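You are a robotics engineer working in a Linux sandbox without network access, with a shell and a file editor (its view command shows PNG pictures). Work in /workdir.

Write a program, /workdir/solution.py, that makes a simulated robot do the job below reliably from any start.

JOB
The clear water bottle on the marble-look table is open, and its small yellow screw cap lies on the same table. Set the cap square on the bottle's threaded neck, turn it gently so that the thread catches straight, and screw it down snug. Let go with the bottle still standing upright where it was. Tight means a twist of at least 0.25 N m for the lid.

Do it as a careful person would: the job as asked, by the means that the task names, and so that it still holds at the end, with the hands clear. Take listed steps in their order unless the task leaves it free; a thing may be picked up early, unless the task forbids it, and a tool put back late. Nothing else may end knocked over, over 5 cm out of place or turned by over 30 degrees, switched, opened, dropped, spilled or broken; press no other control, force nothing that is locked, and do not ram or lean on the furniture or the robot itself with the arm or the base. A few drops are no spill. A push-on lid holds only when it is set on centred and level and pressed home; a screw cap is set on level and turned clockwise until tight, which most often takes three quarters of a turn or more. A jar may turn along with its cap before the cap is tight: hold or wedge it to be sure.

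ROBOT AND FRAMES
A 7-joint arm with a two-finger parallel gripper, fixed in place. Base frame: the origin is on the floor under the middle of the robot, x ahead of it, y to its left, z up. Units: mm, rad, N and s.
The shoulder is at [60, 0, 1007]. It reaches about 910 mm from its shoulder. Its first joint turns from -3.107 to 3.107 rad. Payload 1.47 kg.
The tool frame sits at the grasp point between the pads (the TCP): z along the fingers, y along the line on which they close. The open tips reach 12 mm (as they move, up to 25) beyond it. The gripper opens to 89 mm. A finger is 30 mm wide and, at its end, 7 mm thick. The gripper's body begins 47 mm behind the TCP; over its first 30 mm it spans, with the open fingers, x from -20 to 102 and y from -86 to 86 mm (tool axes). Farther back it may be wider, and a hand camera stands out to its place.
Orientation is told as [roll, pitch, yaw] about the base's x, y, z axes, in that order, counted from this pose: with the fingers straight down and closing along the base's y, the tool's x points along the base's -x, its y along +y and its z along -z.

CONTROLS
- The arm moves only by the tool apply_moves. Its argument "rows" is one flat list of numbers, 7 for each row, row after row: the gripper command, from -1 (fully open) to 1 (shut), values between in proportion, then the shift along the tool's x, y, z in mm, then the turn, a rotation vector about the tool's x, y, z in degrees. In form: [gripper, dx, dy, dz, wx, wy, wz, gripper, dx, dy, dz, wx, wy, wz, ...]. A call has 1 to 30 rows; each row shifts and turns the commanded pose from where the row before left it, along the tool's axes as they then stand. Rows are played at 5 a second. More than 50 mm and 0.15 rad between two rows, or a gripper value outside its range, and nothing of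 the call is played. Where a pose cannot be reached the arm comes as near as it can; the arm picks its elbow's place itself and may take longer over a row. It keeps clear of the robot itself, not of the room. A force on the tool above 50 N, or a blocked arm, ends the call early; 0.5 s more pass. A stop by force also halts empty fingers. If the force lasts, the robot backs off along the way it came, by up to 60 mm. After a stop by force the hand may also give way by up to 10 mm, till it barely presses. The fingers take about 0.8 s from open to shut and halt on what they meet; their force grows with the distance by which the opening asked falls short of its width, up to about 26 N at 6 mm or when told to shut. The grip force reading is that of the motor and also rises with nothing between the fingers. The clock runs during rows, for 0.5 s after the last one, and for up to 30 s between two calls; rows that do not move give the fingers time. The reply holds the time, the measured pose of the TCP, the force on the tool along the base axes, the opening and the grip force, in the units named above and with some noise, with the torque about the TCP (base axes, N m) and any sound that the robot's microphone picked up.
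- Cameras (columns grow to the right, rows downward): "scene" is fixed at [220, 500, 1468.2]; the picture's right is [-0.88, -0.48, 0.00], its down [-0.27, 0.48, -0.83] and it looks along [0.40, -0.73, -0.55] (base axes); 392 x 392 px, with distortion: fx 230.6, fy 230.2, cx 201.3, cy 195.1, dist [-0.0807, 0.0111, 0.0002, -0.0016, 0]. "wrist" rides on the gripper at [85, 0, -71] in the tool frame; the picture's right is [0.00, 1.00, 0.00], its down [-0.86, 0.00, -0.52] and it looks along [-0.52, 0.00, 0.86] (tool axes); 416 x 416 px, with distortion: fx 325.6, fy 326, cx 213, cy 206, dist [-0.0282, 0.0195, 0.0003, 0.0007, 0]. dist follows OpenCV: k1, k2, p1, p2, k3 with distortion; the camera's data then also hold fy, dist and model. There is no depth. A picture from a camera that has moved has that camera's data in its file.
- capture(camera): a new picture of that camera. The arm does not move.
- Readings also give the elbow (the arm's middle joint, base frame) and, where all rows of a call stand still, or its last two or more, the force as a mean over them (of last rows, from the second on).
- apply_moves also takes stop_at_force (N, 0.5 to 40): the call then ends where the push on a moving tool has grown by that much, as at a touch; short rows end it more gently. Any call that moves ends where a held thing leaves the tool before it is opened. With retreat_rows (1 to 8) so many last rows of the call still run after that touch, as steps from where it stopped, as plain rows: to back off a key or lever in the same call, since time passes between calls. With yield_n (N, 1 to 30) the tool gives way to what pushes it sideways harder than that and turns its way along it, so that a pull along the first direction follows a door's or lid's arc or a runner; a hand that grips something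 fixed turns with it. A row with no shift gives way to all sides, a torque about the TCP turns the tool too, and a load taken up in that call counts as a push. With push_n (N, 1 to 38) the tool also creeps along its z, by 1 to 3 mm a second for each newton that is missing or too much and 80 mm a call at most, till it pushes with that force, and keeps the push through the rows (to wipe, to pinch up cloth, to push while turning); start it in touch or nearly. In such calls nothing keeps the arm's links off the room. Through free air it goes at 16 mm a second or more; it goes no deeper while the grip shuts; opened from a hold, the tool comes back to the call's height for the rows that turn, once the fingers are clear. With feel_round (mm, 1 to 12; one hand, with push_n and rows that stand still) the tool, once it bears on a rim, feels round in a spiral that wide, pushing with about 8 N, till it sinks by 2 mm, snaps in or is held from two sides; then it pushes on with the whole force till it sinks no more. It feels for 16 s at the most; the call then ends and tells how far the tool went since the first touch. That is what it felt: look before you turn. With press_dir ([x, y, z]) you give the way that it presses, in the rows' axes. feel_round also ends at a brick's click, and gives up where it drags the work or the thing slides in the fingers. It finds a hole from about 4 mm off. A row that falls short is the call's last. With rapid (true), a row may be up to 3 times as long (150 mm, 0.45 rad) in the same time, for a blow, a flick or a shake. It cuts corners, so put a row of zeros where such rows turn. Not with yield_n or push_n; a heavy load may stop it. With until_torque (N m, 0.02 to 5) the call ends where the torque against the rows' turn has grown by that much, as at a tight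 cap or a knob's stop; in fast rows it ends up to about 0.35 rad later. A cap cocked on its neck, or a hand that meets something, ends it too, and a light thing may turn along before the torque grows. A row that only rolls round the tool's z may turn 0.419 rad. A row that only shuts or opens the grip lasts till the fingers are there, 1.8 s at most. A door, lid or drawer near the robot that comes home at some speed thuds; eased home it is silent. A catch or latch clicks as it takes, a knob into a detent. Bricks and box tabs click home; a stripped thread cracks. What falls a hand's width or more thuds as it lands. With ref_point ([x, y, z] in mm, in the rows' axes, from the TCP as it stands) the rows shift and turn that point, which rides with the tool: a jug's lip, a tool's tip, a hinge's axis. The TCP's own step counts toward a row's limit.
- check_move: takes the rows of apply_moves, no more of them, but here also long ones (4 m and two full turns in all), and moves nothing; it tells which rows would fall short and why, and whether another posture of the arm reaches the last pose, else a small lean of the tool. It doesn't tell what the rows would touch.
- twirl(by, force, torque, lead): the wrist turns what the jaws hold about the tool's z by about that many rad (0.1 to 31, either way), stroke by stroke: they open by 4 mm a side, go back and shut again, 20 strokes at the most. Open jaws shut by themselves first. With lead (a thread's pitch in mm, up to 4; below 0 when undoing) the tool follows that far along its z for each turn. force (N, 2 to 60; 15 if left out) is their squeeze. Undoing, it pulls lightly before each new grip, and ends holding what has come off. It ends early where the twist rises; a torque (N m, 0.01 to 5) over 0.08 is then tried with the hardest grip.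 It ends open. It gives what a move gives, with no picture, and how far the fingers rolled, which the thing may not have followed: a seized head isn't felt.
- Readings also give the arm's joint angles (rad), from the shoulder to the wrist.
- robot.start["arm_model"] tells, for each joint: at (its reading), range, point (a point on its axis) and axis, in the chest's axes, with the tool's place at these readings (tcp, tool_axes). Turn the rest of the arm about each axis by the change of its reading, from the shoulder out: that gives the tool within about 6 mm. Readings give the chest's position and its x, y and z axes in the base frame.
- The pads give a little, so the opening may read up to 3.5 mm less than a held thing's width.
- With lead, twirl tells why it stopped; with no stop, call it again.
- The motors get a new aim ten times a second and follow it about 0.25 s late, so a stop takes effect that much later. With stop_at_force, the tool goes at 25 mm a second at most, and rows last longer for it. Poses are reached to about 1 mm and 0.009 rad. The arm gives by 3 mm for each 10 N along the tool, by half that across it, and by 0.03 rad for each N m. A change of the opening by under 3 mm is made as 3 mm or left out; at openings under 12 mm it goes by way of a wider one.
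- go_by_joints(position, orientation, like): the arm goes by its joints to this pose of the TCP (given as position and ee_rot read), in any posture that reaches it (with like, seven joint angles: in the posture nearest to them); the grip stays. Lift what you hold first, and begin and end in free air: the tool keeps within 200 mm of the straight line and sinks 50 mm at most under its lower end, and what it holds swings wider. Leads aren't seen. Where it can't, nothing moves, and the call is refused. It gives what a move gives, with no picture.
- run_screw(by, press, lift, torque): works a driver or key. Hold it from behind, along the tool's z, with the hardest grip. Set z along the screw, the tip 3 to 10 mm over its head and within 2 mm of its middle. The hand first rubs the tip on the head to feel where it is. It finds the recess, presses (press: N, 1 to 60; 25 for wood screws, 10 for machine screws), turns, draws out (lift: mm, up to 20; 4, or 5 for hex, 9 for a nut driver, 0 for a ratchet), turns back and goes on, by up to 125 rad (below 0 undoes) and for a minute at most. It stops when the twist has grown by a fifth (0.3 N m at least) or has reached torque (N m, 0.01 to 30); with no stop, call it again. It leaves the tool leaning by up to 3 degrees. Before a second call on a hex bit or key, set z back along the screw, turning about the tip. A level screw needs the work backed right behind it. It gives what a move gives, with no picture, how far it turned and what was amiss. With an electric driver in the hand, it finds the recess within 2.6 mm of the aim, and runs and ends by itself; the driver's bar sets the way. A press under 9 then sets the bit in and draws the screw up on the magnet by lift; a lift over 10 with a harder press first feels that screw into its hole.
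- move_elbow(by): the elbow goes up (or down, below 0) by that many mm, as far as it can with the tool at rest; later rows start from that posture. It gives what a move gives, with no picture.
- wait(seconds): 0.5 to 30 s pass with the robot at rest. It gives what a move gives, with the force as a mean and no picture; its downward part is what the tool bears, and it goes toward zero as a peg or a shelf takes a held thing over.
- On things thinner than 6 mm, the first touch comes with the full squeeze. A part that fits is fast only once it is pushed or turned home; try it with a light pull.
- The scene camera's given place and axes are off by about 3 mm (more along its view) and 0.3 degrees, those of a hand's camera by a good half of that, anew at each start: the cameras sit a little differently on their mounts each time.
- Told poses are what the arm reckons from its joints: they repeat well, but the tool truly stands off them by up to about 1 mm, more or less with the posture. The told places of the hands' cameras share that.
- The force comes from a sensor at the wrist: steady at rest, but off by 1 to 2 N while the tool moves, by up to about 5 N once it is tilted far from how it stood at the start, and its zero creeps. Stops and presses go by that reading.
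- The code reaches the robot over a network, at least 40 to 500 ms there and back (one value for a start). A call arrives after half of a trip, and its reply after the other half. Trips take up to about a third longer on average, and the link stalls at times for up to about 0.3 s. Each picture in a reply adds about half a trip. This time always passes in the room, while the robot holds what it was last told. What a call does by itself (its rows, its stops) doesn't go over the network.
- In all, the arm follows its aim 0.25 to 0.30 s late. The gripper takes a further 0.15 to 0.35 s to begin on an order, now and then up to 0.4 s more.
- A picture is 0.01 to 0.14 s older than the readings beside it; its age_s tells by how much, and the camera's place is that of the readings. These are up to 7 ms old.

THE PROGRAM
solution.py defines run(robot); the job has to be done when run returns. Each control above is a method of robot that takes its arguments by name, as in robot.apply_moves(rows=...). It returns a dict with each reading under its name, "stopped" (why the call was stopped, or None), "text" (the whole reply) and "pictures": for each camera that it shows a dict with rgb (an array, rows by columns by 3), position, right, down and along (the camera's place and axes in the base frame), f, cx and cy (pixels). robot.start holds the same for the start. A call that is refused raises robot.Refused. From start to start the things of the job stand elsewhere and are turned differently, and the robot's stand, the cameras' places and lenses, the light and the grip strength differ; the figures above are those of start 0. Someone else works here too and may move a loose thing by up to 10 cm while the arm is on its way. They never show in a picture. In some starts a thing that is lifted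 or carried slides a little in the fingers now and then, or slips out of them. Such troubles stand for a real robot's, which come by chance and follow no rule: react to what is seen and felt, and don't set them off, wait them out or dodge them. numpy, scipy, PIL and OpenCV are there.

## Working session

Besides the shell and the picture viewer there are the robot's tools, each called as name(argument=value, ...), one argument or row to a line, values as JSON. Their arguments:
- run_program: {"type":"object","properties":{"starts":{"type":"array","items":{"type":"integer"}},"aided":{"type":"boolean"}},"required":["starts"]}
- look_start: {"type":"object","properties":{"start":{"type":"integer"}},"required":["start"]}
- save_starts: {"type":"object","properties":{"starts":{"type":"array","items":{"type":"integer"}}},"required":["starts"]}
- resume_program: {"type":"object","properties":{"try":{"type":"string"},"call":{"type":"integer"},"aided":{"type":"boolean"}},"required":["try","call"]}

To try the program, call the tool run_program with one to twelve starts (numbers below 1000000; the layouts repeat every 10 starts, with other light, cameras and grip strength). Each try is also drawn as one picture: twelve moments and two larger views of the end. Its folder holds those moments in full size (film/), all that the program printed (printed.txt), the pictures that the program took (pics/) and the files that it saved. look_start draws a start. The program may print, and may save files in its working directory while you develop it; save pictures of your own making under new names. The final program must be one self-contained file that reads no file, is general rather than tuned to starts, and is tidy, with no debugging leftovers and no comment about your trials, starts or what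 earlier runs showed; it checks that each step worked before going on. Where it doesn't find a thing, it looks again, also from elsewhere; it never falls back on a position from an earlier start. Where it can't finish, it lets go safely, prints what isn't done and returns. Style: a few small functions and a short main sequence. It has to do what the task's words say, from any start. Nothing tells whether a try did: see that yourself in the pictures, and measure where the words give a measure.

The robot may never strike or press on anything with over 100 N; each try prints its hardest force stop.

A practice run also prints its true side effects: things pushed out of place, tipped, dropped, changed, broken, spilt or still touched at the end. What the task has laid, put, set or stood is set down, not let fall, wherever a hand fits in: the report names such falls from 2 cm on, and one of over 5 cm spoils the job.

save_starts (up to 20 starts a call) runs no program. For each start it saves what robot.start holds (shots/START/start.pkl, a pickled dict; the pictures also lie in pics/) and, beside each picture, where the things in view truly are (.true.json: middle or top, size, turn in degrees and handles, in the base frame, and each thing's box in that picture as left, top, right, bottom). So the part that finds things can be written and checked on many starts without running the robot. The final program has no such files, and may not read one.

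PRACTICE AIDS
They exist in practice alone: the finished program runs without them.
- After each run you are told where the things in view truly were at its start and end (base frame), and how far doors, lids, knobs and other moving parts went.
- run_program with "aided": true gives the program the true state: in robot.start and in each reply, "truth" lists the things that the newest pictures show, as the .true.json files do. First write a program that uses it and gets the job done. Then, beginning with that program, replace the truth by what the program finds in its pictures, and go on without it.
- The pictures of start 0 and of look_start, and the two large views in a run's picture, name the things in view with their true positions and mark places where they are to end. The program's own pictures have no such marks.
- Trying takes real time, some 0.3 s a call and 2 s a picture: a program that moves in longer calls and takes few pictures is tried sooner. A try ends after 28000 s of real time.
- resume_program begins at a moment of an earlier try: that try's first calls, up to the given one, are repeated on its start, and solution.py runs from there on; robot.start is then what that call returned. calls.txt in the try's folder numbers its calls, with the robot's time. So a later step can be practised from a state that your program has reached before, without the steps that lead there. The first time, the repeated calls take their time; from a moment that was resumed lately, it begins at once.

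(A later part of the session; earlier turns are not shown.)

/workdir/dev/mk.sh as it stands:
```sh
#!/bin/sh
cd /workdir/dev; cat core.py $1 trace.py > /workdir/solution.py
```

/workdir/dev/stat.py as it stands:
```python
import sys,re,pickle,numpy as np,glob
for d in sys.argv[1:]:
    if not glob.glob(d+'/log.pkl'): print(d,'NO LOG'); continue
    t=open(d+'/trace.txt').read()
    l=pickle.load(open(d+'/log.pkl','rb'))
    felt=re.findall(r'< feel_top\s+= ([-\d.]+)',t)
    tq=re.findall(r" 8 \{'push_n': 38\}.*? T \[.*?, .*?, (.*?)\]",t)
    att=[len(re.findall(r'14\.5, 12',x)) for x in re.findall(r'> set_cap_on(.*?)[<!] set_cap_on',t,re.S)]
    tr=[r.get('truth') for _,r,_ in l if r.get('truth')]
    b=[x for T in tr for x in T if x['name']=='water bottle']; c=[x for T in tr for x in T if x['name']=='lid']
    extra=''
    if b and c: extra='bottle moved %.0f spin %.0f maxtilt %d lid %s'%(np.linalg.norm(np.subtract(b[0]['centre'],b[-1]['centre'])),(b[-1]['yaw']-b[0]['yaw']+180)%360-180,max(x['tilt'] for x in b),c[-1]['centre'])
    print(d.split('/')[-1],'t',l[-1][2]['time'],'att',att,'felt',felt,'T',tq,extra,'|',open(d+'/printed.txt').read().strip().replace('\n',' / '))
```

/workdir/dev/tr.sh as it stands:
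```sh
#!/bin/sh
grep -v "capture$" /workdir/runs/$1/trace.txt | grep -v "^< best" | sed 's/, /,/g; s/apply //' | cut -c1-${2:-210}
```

```bash
cd /workdir; dev/tr.sh 034_start31 200 | head -60
```

```text
> set_cap_on (.,.,[0.5,-0.5,0.0])
  1 8 {'stop_at_force': 5} t 97.0 [517.4,283.8,1130.1] [0.0,-0.005,0.119] j7 -2.618 F [0.2,0.0,-0.1] T [-0.01,0.02,0.0] w 30.8 24.1 
        truth [('water',[513.0,283.0,986.0],-16.0,0),('lid',[516.0,284.0,1119.0],161.0,0)]
  2 6 {'push_n': 4} t 98.9 [517.3,283.7,1119.5] [0.0,-0.005,0.117] j7 -2.62 F [0.3,-0.1,0.1] T [0.02,0.05,0.0] w 30.8 24.1 
        truth [('water',[513.0,283.0,986.0],-16.0,0),('lid',[517.0,284.0,1108.0],161.0,0)]
  3 6 {'push_n': 4} t 100.8 [517.2,284.0,1110.9] [0.0,-0.007,0.117] j7 -2.621 F [0.1,-0.1,3.5] T [-0.03,0.07,-0.01] w 30.8 23.6 
        truth [('water',[513.0,283.0,986.0],-16.0,0),('lid',[517.0,284.0,1099.0],161.0,0)]
  4 6 {'push_n': 4} t 102.7 [517.3,284.1,1110.9] [0.0,-0.008,0.117] j7 -2.621 F [0.1,-0.2,4.8] T [-0.03,0.08,0.0] w 30.8 23.6 
< find_edge (.,[517.3,284.1,1093.3],14.5,12,5.0) = [516.1,283.6,1093.3]
< find_edge (.,[512.4,283.23,1078.3],14.8,5,0.6) = [512.5,283.03,1078.3]
  6 4  t 104.4 [517.3,283.5,1117.0] [0.0,-0.005,0.119] j7 -2.621 F [0.1,-0.2,-0.1] T [0.02,0.01,-0.01] w 30.8 23.5 
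        truth [('water',[513.0,283.0,986.0],-16.0,0),('lid',[516.0,284.0,1105.0],161.0,0)]
  7 2  t 105.5 [517.1,283.7,1119.7] [0.0,-0.005,0.119] j7 -2.621 F [0.3,-0.1,-0.1] T [0.02,0.04,-0.01] w 30.8 24.1 
        truth [('water',[513.0,283.0,986.0],-16.0,0),('lid',[516.0,284.0,1108.0],161.0,0)]
  8 2  t 106.6 [513.9,283.1,1119.6] [0.005,0.002,0.119] j7 -2.623 F [0.5,-0.2,-0.3] T [0.03,0.07,0.0] w 30.8 23.8 
        truth [('water',[513.0,283.0,986.0],-16.0,0),('lid',[513.0,283.0,1108.0],161.0,1)]
  9 6 {'push_n': 4} t 108.5 [514.1,283.8,1109.5] [0.007,0.0,0.119] j7 -2.625 F [0.1,-0.1,0.1] T [0.01,0.01,0.0] w 30.8 23.2 
        truth [('water',[513.0,283.0,986.0],-16.0,0),('lid',[513.0,284.0,1098.0],161.0,1)]
  10 6 {'push_n': 4} t 110.3 [513.0,283.8,1104.5] [0.005,-0.002,0.119] j7 -2.625 F [-0.6,-0.2,4.5] T [-0.07,0.05,-0.01] w 30.8 24.0 
        truth [('water',[512.0,284.0,987.0],-16.0,0),('lid',[512.0,284.0,1093.0],161.0,0)]
  11 6 {'push_n': 4} t 112.2 [513.3,283.5,1104.5] [0.005,-0.002,0.119] j7 -2.627 F [-0.6,0.0,4.6] T [-0.05,0.07,-0.01] w 30.8 23.4 
        truth [('water',[512.0,284.0,987.0],-16.0,0),('lid',[513.0,284.0,1093.0],161.0,0)]
< set_cap_on  = None
> run_down (.,.)
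> feel_top (.,.,2.7)
  12 4  t 114.5 [513.2,283.5,1104.5] [0.005,0.0,0.119] j7 -2.627 F [0.2,-0.1,0.0] T [0.01,0.03,0.0] w 44.1 0.1 
        truth [('water',[511.0,284.0,986.0],-16.0,0),('lid',[511.0,284.0,1093.0],161.0,0)]
  13 8  t 116.8 [513.8,284.0,1133.8] [0.0,0.004,0.117] j7 -2.615 F [0.1,-0.1,0.0] T [0.0,0.02,0.0] w 44.1 0.2 
  14 2  t 117.9 [513.8,283.6,1137.1] [-0.002,0.005,0.117] j7 -2.615 F [0.2,-0.2,-0.2] T [0.03,0.03,-0.01] w 44.1 0.2 
  15 2  t 119.0 [511.9,283.9,1136.7] [0.0,-0.009,0.117] j7 -2.615 F [0.2,-0.3,0.0] T [0.04,0.02,-0.01] w 44.1 0.1 
  16 4  t 120.8 [511.9,283.9,1136.7] [0.0,-0.009,0.117] j7 -2.615 F [0.1,-0.2,-0.1] T [0.03,0.01,-0.01] w 21.1 0.2 
  17 6 {'push_n': 5} t 122.7 [512.1,283.8,1124.7] [0.002,-0.009,0.117] j7 -2.618 F [-0.3,0.3,2.7] T [0.01,0.03,-0.01] w 21.1 0.1 
  18 6 {'push_n': 5} t 124.6 [512.0,283.8,1124.6] [0.002,-0.01,0.117] j7 -2.618 F [-0.3,-0.1,5.0] T [0.0,0.06,-0.01] w 21.1 0.1 
< feel_top  = 7.2
> regrip (.,.,7.2)
  19 4  t 126.1 [511.9,283.8,1127.9] [0.0,-0.009,0.117] j7 -2.618 F [0.2,-0.2,-0.2] T [0.03,0.03,0.0] w 21.1 0.0 
  20 2  t 127.2 [511.9,283.5,1130.7] [0.005,-0.002,0.117] j7 -2.62 F [0.1,-0.1,-0.2] T [0.01,0.01,-0.01] w 21.1 0.1 
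  21 4  t 129.1 [511.9,283.5,1130.7] [0.005,-0.002,0.117] j7 -2.62 F [0.1,-0.2,-0.1] T [0.03,0.02,0.0] w 44.1 0.1 
  22 2  t 130.1 [511.9,283.5,1130.7] [0.005,-0.002,0.117] j7 -2.62 F [0.0,-0.2,-0.1] T [0.03,0.0,-0.01] w 44.1 0.1 
  23 8 {'stop_at_force': 5} t 132.7 [512.2,283.5,1112.6] [-0.007,-0.003,0.117] j7 -2.618 F [0.2,-0.2,0.1] T [0.02,0.03,0.0] w 44.1 0.0 
  24 4  t 134.5 [512.2,283.6,1112.7] [-0.007,-0.003,0.117] j7 -2.618 F [0.1,-0.1,0.0] T [0.01,0.02,-0.01] w 37.8 0.1 
  25 4  t 136.4 [512.2,283.6,1112.7] [-0.007,-0.003,0.117] j7 -2.618 F [0.2,0.3,0.3] T [0.03,0.05,-0.01] w 31.2 23.8 
        truth [('water',[511.0,284.0,987.0],-16.0,0),('lid',[511.0,283.0,1093.0],161.0,0)]
< regrip  = None
  26 4 {'push_n': 6} t 137.9 [512.4,283.8,1112.7] [-0.003,-0.002,0.117] j7 -2.618 F [-0.3,0.0,5.8] T [-0.12,-0.03,-0.01] w 31.2 24.2 
        truth [('water',[511.0,284.0,987.0],-16.0,0),('lid',[511.0,284.0,1093.0],161.0,0)]
  27 6 {'push_n': 6,'until_torque': 0.07} t 140.6 [512.6,283.8,1112.1] [-0.002,0.002,-0.679] j7 -1.836 F [-0.2,-0.5,5.8] T [-0.14,-0.01,0.0] w 31.2 24.1 
        truth [('water',[512.0,284.0,986.0],-18.0,0),('lid',[512.0,284.0,1093.0],115.0,0)]
  28 4 {'push_n': 14} t 142.1 [512.5,283.7,1112.1] [0.005,-0.002,-0.679] j7 -1.838 F [-1.3,-1.8,13.7] T [-0.1,0.26,0.03] w 31.2 24.2 
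        truth [('water',[512.0,284.0,986.0],-18.0,0),('lid',[512.0,284.0,1092.0],115.0,0)]
  29 24 {'push_n': 14,'until_torque': 0.07} t 147.5 [513.8,284.2,1109.8] [-0.016,-0.001,1.91] j7 1.81 F [1.2,0.1,14.1] T [-0.14,0.0,0.07] w 31.2 24.0 
        truth [('water',[515.0,284.0,987.0],-28.0,0),('lid',[514.0,283.0,1090.0],-96.0,1)]
  30 4 {'push_n': 1} t 149.0 [513.4,284.2,1109.7] [0.002,-0.002,1.909] j7 1.808 F [1.3,0.4,1.7] T [0.1,-0.38,0.01] w 31.2 23.9 
        truth [('water',[513.0,283.0,987.0],-28.0,0),('lid',[514.0,283.0,1090.0],-96.0,0)]
> feel_top (.,.,0.4)
  31 4  t 150.9 [512.6,283.4,1108.4] [0.014,-0.002,1.901] j7 1.815 F [0.0,-0.3,0.0] T [0.04,0.0,0.0] w 44.5 0.0 
        truth [('water',[513.0,284.0,986.0],-28.0,0),('lid',[513.0,284.0,1090.0],-97.0,0)]
  32 7  t 153.0 [512.5,283.2,1136.8] [0.0,-0.002,1.901] j7 1.819 F [0.3,-0.3,-0.2] T [0.04,0.04,-0.01] w 44.5 0.1 
  33 22  t 158.1 [514.2,284.3,1136.4] [0.0,0.0,-2.177] j7 -0.353 F [0.0,-0.2,0.0] T [0.03,0.0,-0.01] w 44.5 0.0 
  34 4  t 160.2 [514.2,284.3,1136.5] [0.0,0.0,-2.177] j7 -0.351 F [0.0,-0.2,0.0] T [0.02,0.0,0.0] w 21.1 0.0 
```

```bash
cd /workdir/dev; ./mk.sh
```

```text
(no output)
```

run_program(
  starts=[40,41,42,43,44,45,46,47,48,49,50,51],
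  aided=true,
)

```text
start 40: the program ran to its end; ended at 148 s after 78 calls; force stops 0; side effects: none; picture: runs/035_start40/film.png
truly, at the start (base frame, mm): water bottle middle [469.0, 229.0, 986.0], turned -107.0 degrees
truly, at the end (base frame, mm): water bottle middle [471.0, 229.0, 986.0], turned -120.0 degrees; lid middle [471.0, 229.0, 1090.0], turned -115.0 degrees

start 41: the program ran to its end; ended at 264 s after 118 calls; force stops 0; side effects: none; picture: runs/035_start41/film.png
truly, at the start (base frame, mm): water bottle middle [662.0, 392.0, 986.0], turned -17.0 degrees
truly, at the end (base frame, mm): water bottle middle [662.0, 395.0, 986.0], turned -58.0 degrees

start 42: the program ran to its end; ended at 171 s after 91 calls; force stops 0; side effects: none; picture: runs/035_start42/film.png
truly, at the start (base frame, mm): water bottle middle [401.0, 223.0, 986.0], turned -176.0 degrees
truly, at the end (base frame, mm): water bottle middle [403.0, 225.0, 986.0], turned 159.0 degrees; lid middle [403.0, 225.0, 1090.0], turned -125.0 degrees

start 43: the program ran to its end; ended at 230 s after 124 calls; force stops 0; side effects: none; picture: runs/035_start43/film.png
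truly, at the start (base frame, mm): water bottle middle [542.0, 268.0, 986.0], turned 168.0 degrees
truly, at the end (base frame, mm): water bottle middle [541.0, 266.0, 986.0], turned 97.0 degrees; lid middle [541.0, 266.0, 1090.0], turned -175.0 degrees
Trouble: the cap is not tight

start 44: the program ran to its end; ended at 149 s after 78 calls; force stops 0; side effects: none; picture: runs/035_start44/film.png
truly, at the start (base frame, mm): water bottle middle [481.0, 366.0, 986.0], turned -135.0 degrees
truly, at the end (base frame, mm): water bottle middle [482.0, 367.0, 986.0], turned -148.0 degrees; lid middle [482.0, 367.0, 1090.0], turned -102.0 degrees

start 45: the program ran to its end; ended at 337 s after 145 calls; force stops 0; side effects: none; picture: runs/035_start45/film.png
truly, at the start (base frame, mm): water bottle middle [575.0, 494.0, 986.0], turned -155.0 degrees
truly, at the end (base frame, mm): water bottle middle [576.0, 496.0, 986.0], turned -154.0 degrees
Trouble: the cap slipped out
Trouble: the fingers missed
Trouble: the cap is no longer where it was
Trouble: the cap is no longer where it was
Trouble: the cap is no longer where it was
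Trouble: the cap is no longer where it was
Trouble: the cap is no longer where it was
Not done: the cap is not seen to be screwed down tight.

start 46: the program ran to its end; ended at 187 s after 87 calls; force stops 0; side effects: none; picture: runs/035_start46/film.png
truly, at the start (base frame, mm): water bottle middle [339.0, 410.0, 986.0], turned 165.0 degrees
truly, at the end (base frame, mm): water bottle middle [340.0, 410.0, 986.0], turned 145.0 degrees; lid middle [340.0, 410.0, 1090.0], turned -97.0 degrees

start 47: the program ran to its end; ended at 663 s after 288 calls; force stops 0; side effects: none; picture: runs/035_start47/film.png
truly, at the start (base frame, mm): water bottle middle [559.0, 482.0, 986.0], turned -80.0 degrees; lid middle [601.0, 177.0, 886.0], turned -45.0 degrees
truly, at the end (base frame, mm): water bottle middle [560.0, 483.0, 986.0], turned -90.0 degrees
Trouble: what was carried slipped or met something
Trouble: what was carried slipped or met something
Trouble: the hand was stopped on its way
Trouble: the cap does not go over the neck
Trouble: the cap does not go over the neck
Trouble: the cap is no longer where it was
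Trouble: the cap is no longer where it was
Trouble: what was carried slipped or met something
Not done: the cap is not seen to be screwed down tight.

start 48: the program ran to its end; ended at 241 s after 118 calls; force stops 0; side effects: none; picture: runs/035_start48/film.png
truly, at the start (base frame, mm): water bottle middle [515.0, 374.0, 986.0], turned 60.0 degrees
truly, at the end (base frame, mm): water bottle middle [515.0, 374.0, 986.0], turned 22.0 degrees; lid middle [515.0, 374.0, 1090.0], turned -133.0 degrees

start 49: the program ran to its end; ended at 155 s after 78 calls; force stops 0; side effects: none; picture: runs/035_start49/film.png
truly, at the start (base frame, mm): water bottle middle [337.0, 221.0, 986.0], turned 118.0 degrees
truly, at the end (base frame, mm): water bottle middle [338.0, 221.0, 986.0], turned 105.0 degrees; lid middle [338.0, 221.0, 1090.0], turned -106.0 degrees

start 50: the program ran to its end; ended at 178 s after 79 calls; force stops 0; side effects: none; picture: runs/035_start50/film.png
truly, at the start (base frame, mm): water bottle middle [469.0, 229.0, 986.0], turned -107.0 degrees
truly, at the end (base frame, mm): water bottle middle [472.0, 229.0, 986.0], turned -115.0 degrees; lid middle [472.0, 229.0, 1090.0], turned -110.0 degrees

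start 51: the program ran to its end; ended at 248 s after 119 calls; force stops 0; side effects: none; picture: runs/035_start51/film.png
truly, at the start (base frame, mm): water bottle middle [662.0, 392.0, 986.0], turned -17.0 degrees
truly, at the end (base frame, mm): water bottle middle [661.0, 391.0, 986.0], turned -42.0 degrees
```

```bash
cd /workdir; python dev/stat.py runs/035_* | cut -c1-260; dev/tr.sh 035_start45 200 | sed -n '50,190p'
```

```text
035_start40 t 147.6 att [1] felt ['7.1', '9.8'] T ['0.3'] bottle moved 2 spin -13 maxtilt 1 lid [471.0, 229.0, 1090.0] | 
035_start41 t 263.2 att [1] felt ['7.0', '9.9'] T ['0.24', '0.26', '0.31'] bottle moved 3 spin -41 maxtilt 1 lid [662.0, 395.0, 1090.0] | 
035_start42 t 170.4 att [1] felt ['6.9', '9.7'] T ['0.27', '0.3'] bottle moved 3 spin -25 maxtilt 1 lid [403.0, 225.0, 1090.0] | 
035_start43 t 230.1 att [1] felt ['7.0', '10.0', '10.0'] T ['0.23', '0.22', '0.29', '0.26', '-0.01', '0.03', '0.31'] bottle moved 2 spin -71 maxtilt 3 lid [541.0, 266.0, 1090.0] | Trouble: the cap is not tight
035_start44 t 149.1 att [1] felt ['7.1', '9.9'] T ['0.27'] bottle moved 1 spin -13 maxtilt 1 lid [482.0, 367.0, 1090.0] | 
035_start45 t 336.5 att [] felt [] T [] bottle moved 2 spin 1 maxtilt 1 lid [680.0, 247.0, 896.0] | Trouble: the cap slipped out / Trouble: the fingers missed / Trouble: the cap is no longer where it was / Trouble: the cap is no longer where it was / Trouble: 
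035_start46 t 186.7 att [2] felt ['6.9', '9.4'] T ['0.28', '0.3'] bottle moved 1 spin -20 maxtilt 0 lid [340.0, 410.0, 1090.0] | 
035_start47 t 662.7 att [6, 6] felt [] T [] bottle moved 1 spin -10 maxtilt 2 lid [412.0, 183.0, 886.0] | Trouble: what was carried slipped or met something / Trouble: what was carried slipped or met something / Trouble: the hand was stopped on its way / Troub
035_start48 t 240.9 att [1] felt ['6.8', '9.7'] T ['0.25', '0.27', '0.3'] bottle moved 0 spin -38 maxtilt 1 lid [515.0, 374.0, 1090.0] | 
035_start49 t 154.3 att [1] felt ['7.3', '9.9'] T ['0.33'] bottle moved 1 spin -13 maxtilt 1 lid [338.0, 221.0, 1090.0] | 
035_start50 t 177.4 att [1] felt ['6.8', '9.6'] T ['0.34'] bottle moved 3 spin -8 maxtilt 0 lid [472.0, 229.0, 1090.0] | 
035_start51 t 248.3 att [2] felt ['7.3', '9.6'] T ['0.23', '0.34'] bottle moved 1 spin -25 maxtilt 1 lid [661.0, 391.0, 1090.0] | 
< find_cap (.,884.658) = [673.94,247.67,884.66]
  27 6 {'stop_at_force': 5} t 66.9 [674.1,248.0,920.9] [0.003,-0.005,2.826] j7 0.723 F [-0.2,0.6,0.5] T [-0.07,0.0,0.0] w 54.7 0.0 
  28 29 {'stop_at_force': 3} t 71.1 [674.1,247.8,902.9] [0.0,0.0,2.826] j7 0.723 F [-0.2,0.5,0.6] T [-0.05,-0.03,0.0] w 54.7 0.4 stopped in row 18: the force on the tool changed by as much as was aske
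  29 3  t 72.3 [674.0,247.6,907.3] [0.0,0.0,2.826] j7 0.723 F [-0.2,-0.1,-0.1] T [0.01,-0.04,-0.01] w 54.7 0.0 
< find_edge (.,[673.94,247.67,880.9],14.5,12,5.0) = [671.24,248.37,880.9]
  31 2  t 73.4 [671.0,248.5,907.2] [0.0,0.0,2.828] j7 0.726 F [0.3,0.0,0.1] T [0.01,0.05,0.0] w 54.7 0.1 
  32 4  t 75.2 [671.1,248.3,907.4] [0.0,0.0,2.826] j7 0.724 F [-0.1,0.0,0.2] T [0.0,-0.02,-0.01] w 37.7 0.1 
  33 4  t 77.0 [671.1,248.3,907.4] [0.0,0.0,2.826] j7 0.724 F [0.0,0.1,0.3] T [-0.01,0.01,-0.01] w 30.7 22.8 
        truth [('water',[445.0,372.0,986.0],-153.0,0),('lid',[672.0,248.0,887.0],-45.0,0)]
< take_cap  = None
> measure_neck (.,.)
  34 23  t 82.1 [670.9,248.0,1164.5] [-0.197,0.225,2.806] j7 0.714 F [0.0,0.2,-0.2] T [-0.02,-0.02,-0.01] w 0.0 18.5 heard: thud stopped in row 23: the held thing left the tool; the commanded pose is 
        truth [('water',[445.0,372.0,986.0],-153.0,0),('lid',[691.0,266.0,900.0],-81.0,103)]
! measure_neck Trouble('the cap slipped out')
! cap_bottle Trouble('the cap slipped out')
> cap_bottle (.,.)
  35 7  t 84.1 [670.5,247.7,1300.5] [-0.445,0.473,2.719] j7 0.714 F [0.0,-0.1,0.0] T [0.02,-0.01,0.01] w 0.0 18.8 
        truth [('water',[445.0,372.0,986.0],-153.0,0),('lid',[686.0,265.0,896.0],-75.0,90)]
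  36 4  t 86.5 [670.5,247.7,1300.2] [-0.445,0.473,2.719] j7 0.714 F [-0.1,0.0,0.2] T [-0.01,-0.01,-0.01] w 88.8 0.0 
  37 go_by 0  t 89.2 [197.8,353.9,1400.1] [-0.005,0.873,-1.948] j7 -0.014 F [-0.2,0.0,-0.1] T [0.01,-0.02,-0.03] w 88.8 0.0 
        truth [('water',[445.0,372.0,986.0],-153.0,0)]
  39 go_by 0  t 91.3 [324.3,273.0,1400.1] [0.005,0.869,-2.333] j7 -0.016 F [-0.3,0.0,0.0] T [-0.01,-0.04,-0.03] w 88.8 0.0 
  41 go_by 0  t 92.6 [409.3,147.9,1399.8] [-0.005,0.871,-2.745] j7 -0.003 F [0.2,-0.3,-0.3] T [0.04,0.0,0.03] w 88.8 0.1 
< find_cap (.,1084.2) = None
< find_cap (.,880.9) = None
< find_ring (.,[251.04,489.89,1078.9],360) = [445.04,371.89,1078.9]
< find_cap (.,1084.2) = None
< find_cap (.,880.9) = [692.29,265.4,880.9]
< find_ring (.,[426.49,376.06,1078.9],360) = [444.49,372.06,1078.9]
< find_cap (.,1084.2) = None
< find_cap (.,880.9) = [691.09,268.18,880.9]
< find_ring (.,[543.2,204.86,1078.9],360) = [445.2,370.86,1078.9]
> take_cap (.,.)
  43 30  t 100.6 [643.5,246.6,1204.7] [-0.375,-0.276,1.354] j7 2.288 F [0.1,-0.1,0.2] T [0.0,0.03,0.01] w 88.8 0.0 
        truth [('water',[445.0,372.0,986.0],-153.0,0),('lid',[686.0,265.0,896.0],-75.0,90)]
  44 7  t 103.4 [693.0,265.7,1163.8] [-0.171,-0.34,0.871] j7 2.745 F [-0.2,0.0,-0.2] T [-0.01,-0.04,-0.01] w 88.8 0.1 
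  45 4  t 105.2 [692.9,265.8,1163.9] [-0.171,-0.34,0.871] j7 2.745 F [-0.3,0.1,0.1] T [-0.01,-0.04,-0.01] w 54.7 0.0 
  46 10 {'stop_at_force': 6} t 112.5 [691.6,267.2,1001.2] [-0.033,-0.075,0.841] j7 2.745 F [0.2,-0.3,-0.1] T [0.05,0.03,0.0] w 54.7 0.0 
< find_cap (.,880.9) = [691.14,269.16,880.9]
  48 14 {'stop_at_force': 5} t 116.0 [690.5,268.6,941.1] [-0.007,-0.007,0.841] j7 2.749 F [-0.2,0.5,-0.4] T [-0.07,-0.02,0.0] w 54.7 0.1 
< find_cap (.,880.9) = [693.06,271.56,880.9]
  50 6 {'stop_at_force': 5} t 117.9 [693.7,271.6,917.0] [0.002,0.0,0.85] j7 2.742 F [-0.6,0.3,-0.8] T [-0.06,-0.07,0.02] w 54.7 0.1 
  51 29 {'stop_at_force': 3} t 121.6 [693.8,271.9,902.9] [0.0,-0.002,0.85] j7 2.742 F [-0.6,-0.3,0.4] T [0.02,-0.05,0.0] w 54.7 0.0 stopped in row 16: the force on the tool changed by as much as was a
  52 3  t 122.8 [693.6,271.7,906.9] [0.002,-0.002,0.85] j7 2.742 F [-0.2,-0.1,0.0] T [0.0,-0.02,0.0] w 54.7 0.0 
< find_edge (.,[693.06,271.56,880.9],14.5,12,5.0) = [695.06,270.96,880.9]
  54 2  t 123.9 [694.8,271.8,907.8] [-0.005,0.005,0.841] j7 2.751 F [-0.2,0.0,-0.1] T [0.0,-0.02,0.0] w 54.7 0.1 
  55 4  t 125.7 [694.8,271.7,907.7] [-0.003,0.005,0.841] j7 2.751 F [-0.1,0.0,-0.1] T [-0.01,-0.01,0.0] w 37.9 0.1 
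        truth [('water',[445.0,372.0,986.0],-153.0,0),('lid',[689.0,255.0,896.0],-75.0,90)]
  56 4  t 127.5 [694.8,271.7,907.7] [-0.003,0.005,0.841] j7 2.751 F [-0.1,0.0,-0.2] T [0.0,-0.01,0.01] w 14.9 22.8 
        truth [('water',[445.0,372.0,986.0],-153.0,0),('lid',[682.0,250.0,896.0],-111.0,91)]
  57 4  t 129.5 [694.6,271.0,908.0] [-0.003,0.005,0.841] j7 2.749 F [-0.3,0.1,-0.3] T [-0.02,-0.04,0.01] w 55.2 0.1 
        truth [('water',[445.0,372.0,986.0],-153.0,0),('lid',[680.0,247.0,896.0],-110.0,90)]
! take_cap Trouble('the fingers missed')
! cap_bottle Trouble('the fingers missed')
> cap_bottle (.,.)
  58 17  t 133.6 [696.1,270.3,1299.0] [-0.354,-0.64,0.962] j7 2.724 F [0.2,-0.1,-0.2] T [0.01,0.01,0.01] w 55.2 0.1 
  59 4  t 135.6 [696.3,270.2,1300.0] [-0.356,-0.64,0.962] j7 2.724 F [-0.1,0.1,0.0] T [-0.01,0.0,-0.01] w 88.8 0.1 
  60 go_by 0  t 139.4 [197.6,354.4,1400.7] [0.002,0.867,-1.939] j7 -0.01 F [-0.2,-0.1,0.6] T [-0.05,0.01,-0.01] w 88.8 0.1 
        truth [('water',[445.0,372.0,986.0],-153.0,0)]
  62 go_by 0  t 141.6 [324.3,272.9,1399.7] [-0.005,0.867,-2.346] j7 -0.007 F [-0.2,-0.2,-0.1] T [0.03,-0.02,0.0] w 88.8 0.1 
  64 go_by 0  t 142.9 [409.5,147.9,1399.2] [0.002,0.871,-2.737] j7 -0.009 F [0.0,-0.2,0.6] T [-0.01,0.06,0.03] w 88.8 0.0 
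< find_cap (.,1084.2) = None
< find_cap (.,880.9) = None
< find_ring (.,[250.54,488.0,1078.9],360) = [444.54,372.0,1078.9]
< find_cap (.,1084.2) = None
< find_cap (.,880.9) = [685.55,246.45,880.9]
< find_ring (.,[424.61,376.97,1078.9],360) = [444.61,370.97,1078.9]
< find_cap (.,1084.2) = None
< find_cap (.,880.9) = [684.61,249.51,880.9]
< find_ring (.,[543.77,204.04,1078.9],360) = [443.77,372.04,1078.9]
> take_cap (.,.)
  66 27  t 151.2 [685.7,247.9,1163.8] [-0.338,-0.044,1.822] j7 1.735 F [-0.1,0.1,0.5] T [-0.02,0.01,0.0] w 88.8 0.1 
        truth [('water',[445.0,372.0,986.0],-153.0,0),('lid',[680.0,247.0,896.0],-110.0,90)]
  67 4  t 153.3 [685.7,247.9,1163.9] [-0.338,-0.044,1.822] j7 1.735 F [-0.1,0.1,0.7] T [-0.03,0.02,0.0] w 54.7 0.0 
  68 10 {'stop_at_force': 6} t 160.5 [684.9,247.9,1001.8] [-0.035,-0.002,1.815] j7 1.735 F [-0.2,0.0,0.0] T [-0.01,-0.03,0.0] w 54.7 0.0 
< find_cap (.,880.9) = None
! take_cap Trouble('the cap is no longer where it was')
! cap_bottle Trouble('the cap is no longer where it was')
> cap_bottle (.,.)
  70 13  t 163.8 [685.3,246.8,1299.5] [-0.667,-0.086,1.846] j7 1.719 F [0.0,-0.5,0.4] T [0.04,0.04,0.05] w 54.7 0.0 
  71 4  t 165.8 [685.4,246.8,1299.3] [-0.667,-0.086,1.846] j7 1.719 F [0.0,-0.1,0.2] T [0.0,0.01,0.02] w 88.8 0.1 
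  72 go_by 0  t 168.6 [197.6,353.9,1400.4] [0.0,0.871,-1.944] j7 -0.016 F [-0.2,-0.2,0.3] T [-0.03,-0.01,-0.01] w 88.8 0.1 
        truth [('water',[445.0,372.0,986.0],-153.0,0)]
  74 go_by 0  t 170.7 [324.3,273.3,1400.1] [0.0,0.875,-2.34] j7 -0.009 F [-0.1,-0.4,0.4] T [-0.01,0.02,0.02] w 88.8 0.1 
  76 go_by 0  t 172.1 [409.6,148.0,1400.0] [0.0,0.867,-2.74] j7 -0.007 F [0.1,0.1,-0.1] T [-0.01,-0.01,0.0] w 88.8 0.0 
< find_cap (.,1084.2) = None
< find_cap (.,880.9) = None
< find_ring (.,[250.88,488.92,1078.9],360) = [444.88,370.92,1078.9]
< find_cap (.,1084.2) = None
< find_cap (.,880.9) = [685.77,246.33,880.9]
< find_ring (.,[426.67,378.07,1078.9],360) = [444.67,372.07,1078.9]
< find_cap (.,1084.2) = None
< find_cap (.,880.9) = [685.02,248.88,880.9]
< find_ring (.,[543.04,203.4,1078.9],360) = [445.04,371.4,1078.9]
> take_cap (.,.)
  78 30  t 181.0 [686.6,247.7,1165.4] [-0.302,-0.168,1.444] j7 2.14 F [-0.2,0.0,0.3] T [-0.02,-0.02,0.0] w 88.8 0.1 
        truth [('water',[445.0,372.0,986.0],-153.0,0),('lid',[680.0,247.0,896.0],-110.0,90)]
  79 4  t 183.0 [686.5,246.5,1165.4] [-0.302,-0.168,1.444] j7 2.138 F [-0.1,0.1,0.1] T [-0.02,0.0,0.0] w 54.7 0.1 
  80 10 {'stop_at_force': 6} t 190.3 [685.3,248.0,1000.6] [-0.03,-0.024,1.416] j7 2.138 F [-0.2,-0.2,0.0] T [0.02,-0.04,0.01] w 54.7 0.1 
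< find_cap (.,880.9) = None
! take_cap Trouble('the cap is no longer where it was')
! cap_bottle Trouble('the cap is no longer where it was')
> cap_bottle (.,.)
  82 13  t 193.8 [685.6,249.4,1300.1] [-0.6,-0.314,1.519] j7 2.126 F [-0.1,-0.1,0.2] T [0.0,0.0,0.01] w 54.7 0.0 
  83 4  t 195.8 [685.6,249.4,1300.0] [-0.6,-0.314,1.519] j7 2.126 F [0.0,-0.1,0.2] T [0.0,0.02,0.01] w 88.8 0.0 
  84 go_by 0  t 198.9 [198.0,354.0,1400.4] [0.001,0.871,-1.943] j7 0.003 F [-0.1,-0.3,0.7] T [-0.05,0.02,0.01] w 88.8 0.0 
        truth [('water',[445.0,372.0,986.0],-153.0,0)]
  86 go_by 0  t 201.1 [324.5,273.5,1399.8] [-0.003,0.867,-2.339] j7 -0.017 F [-0.4,0.0,0.5] T [-0.04,0.0,-0.03] w 88.8 0.1 
  88 go_by 0  t 202.5 [409.7,148.0,1399.5] [-0.008,0.868,-2.747] j7 -0.005 F [-0.6,-0.7,0.4] T [0.05,-0.02,0.05] w 88.8 0.1 
< find_cap (.,1084.2) = None
< find_cap (.,880.9) = None
< find_ring (.,[251.72,488.9,1078.9],360) = [445.72,370.9,1078.9]
< find_cap (.,1084.2) = None
< find_cap (.,880.9) = [685.85,246.74,880.9]
< find_ring (.,[424.9,377.6,1078.9],360) = [444.9,371.6,1078.9]
< find_cap (.,1084.2) = None
< find_cap (.,880.9) = [684.94,249.57,880.9]
< find_ring (.,[542.36,205.23,1078.9],360) = [444.36,371.23,1078.9]
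> take_cap (.,.)
  90 27  t 210.8 [687.1,247.2,1164.0] [-0.337,-0.04,1.829] j7 1.726 F [-0.1,-0.4,0.1] T [0.04,-0.01,0.02] w 88.8 0.1 
        truth [('water',[445.0,372.0,986.0],-153.0,0),('lid',[680.0,247.0,896.0],-110.0,90)]
  91 4  t 212.8 [687.1,247.0,1164.5] [-0.339,-0.04,1.829] j7 1.726 F [0.2,-0.4,0.1] T [0.04,0.02,0.02] w 54.7 0.0 
  92 10 {'stop_at_force': 6} t 220.1 [685.7,247.8,1001.3] [-0.037,0.0,1.824] j7 1.728 F [0.0,-0.3,-0.1] T [0.03,-0.01,0.01] w 54.7 0.1 
< find_cap (.,880.9) = None
! take_cap Trouble('the cap is no longer where it was')
! cap_bottle Trouble('the cap is no longer where it was')
> cap_bottle (.,.)
  94 13  t 223.4 [686.2,247.6,1300.1] [-0.668,-0.08,1.852] j7 1.714 F [-0.6,-0.6,0.2] T [0.06,-0.06,0.03] w 54.7 0.1 
  95 4  t 225.4 [686.3,247.6,1299.9] [-0.667,-0.08,1.852] j7 1.714 F [-0.4,-0.7,0.0] T [0.07,-0.05,0.04] w 88.8 0.0 
  96 go_by 0  t 228.1 [197.2,354.3,1399.6] [0.007,0.868,-1.937] j7 -0.019 F [-0.6,-0.2,0.0] T [0.0,-0.06,-0.06] w 88.8 0.1 
        truth [('water',[445.0,372.0,986.0],-153.0,0)]
  98 go_by 0  t 230.2 [324.1,273.0,1399.8] [-0.002,0.869,-2.341] j7 -0.01 F [-0.4,-0.7,0.3] T [0.03,-0.03,0.01] w 88.8 0.0 
  100 go_by 0  t 231.6 [409.8,147.7,1400.3] [-0.007,0.867,-2.745] j7 -0.003 F [-0.1,-0.4,0.5] T [0.01,0.03,0.02] w 88.8 0.1 
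< find_cap (.,1084.2) = None
< find_cap (.,880.9) = None
< find_ring (.,[251.7,488.44,1078.9],360) = [445.7,370.44,1078.9]
< find_cap (.,1084.2) = None
< find_cap (.,880.9) = [685.62,246.49,880.9]
< find_ring (.,[425.01,377.21,1078.9],360) = [445.01,371.21,1078.9]
< find_cap (.,1084.2) = None
< find_cap (.,880.9) = [684.83,249.57,880.9]
```

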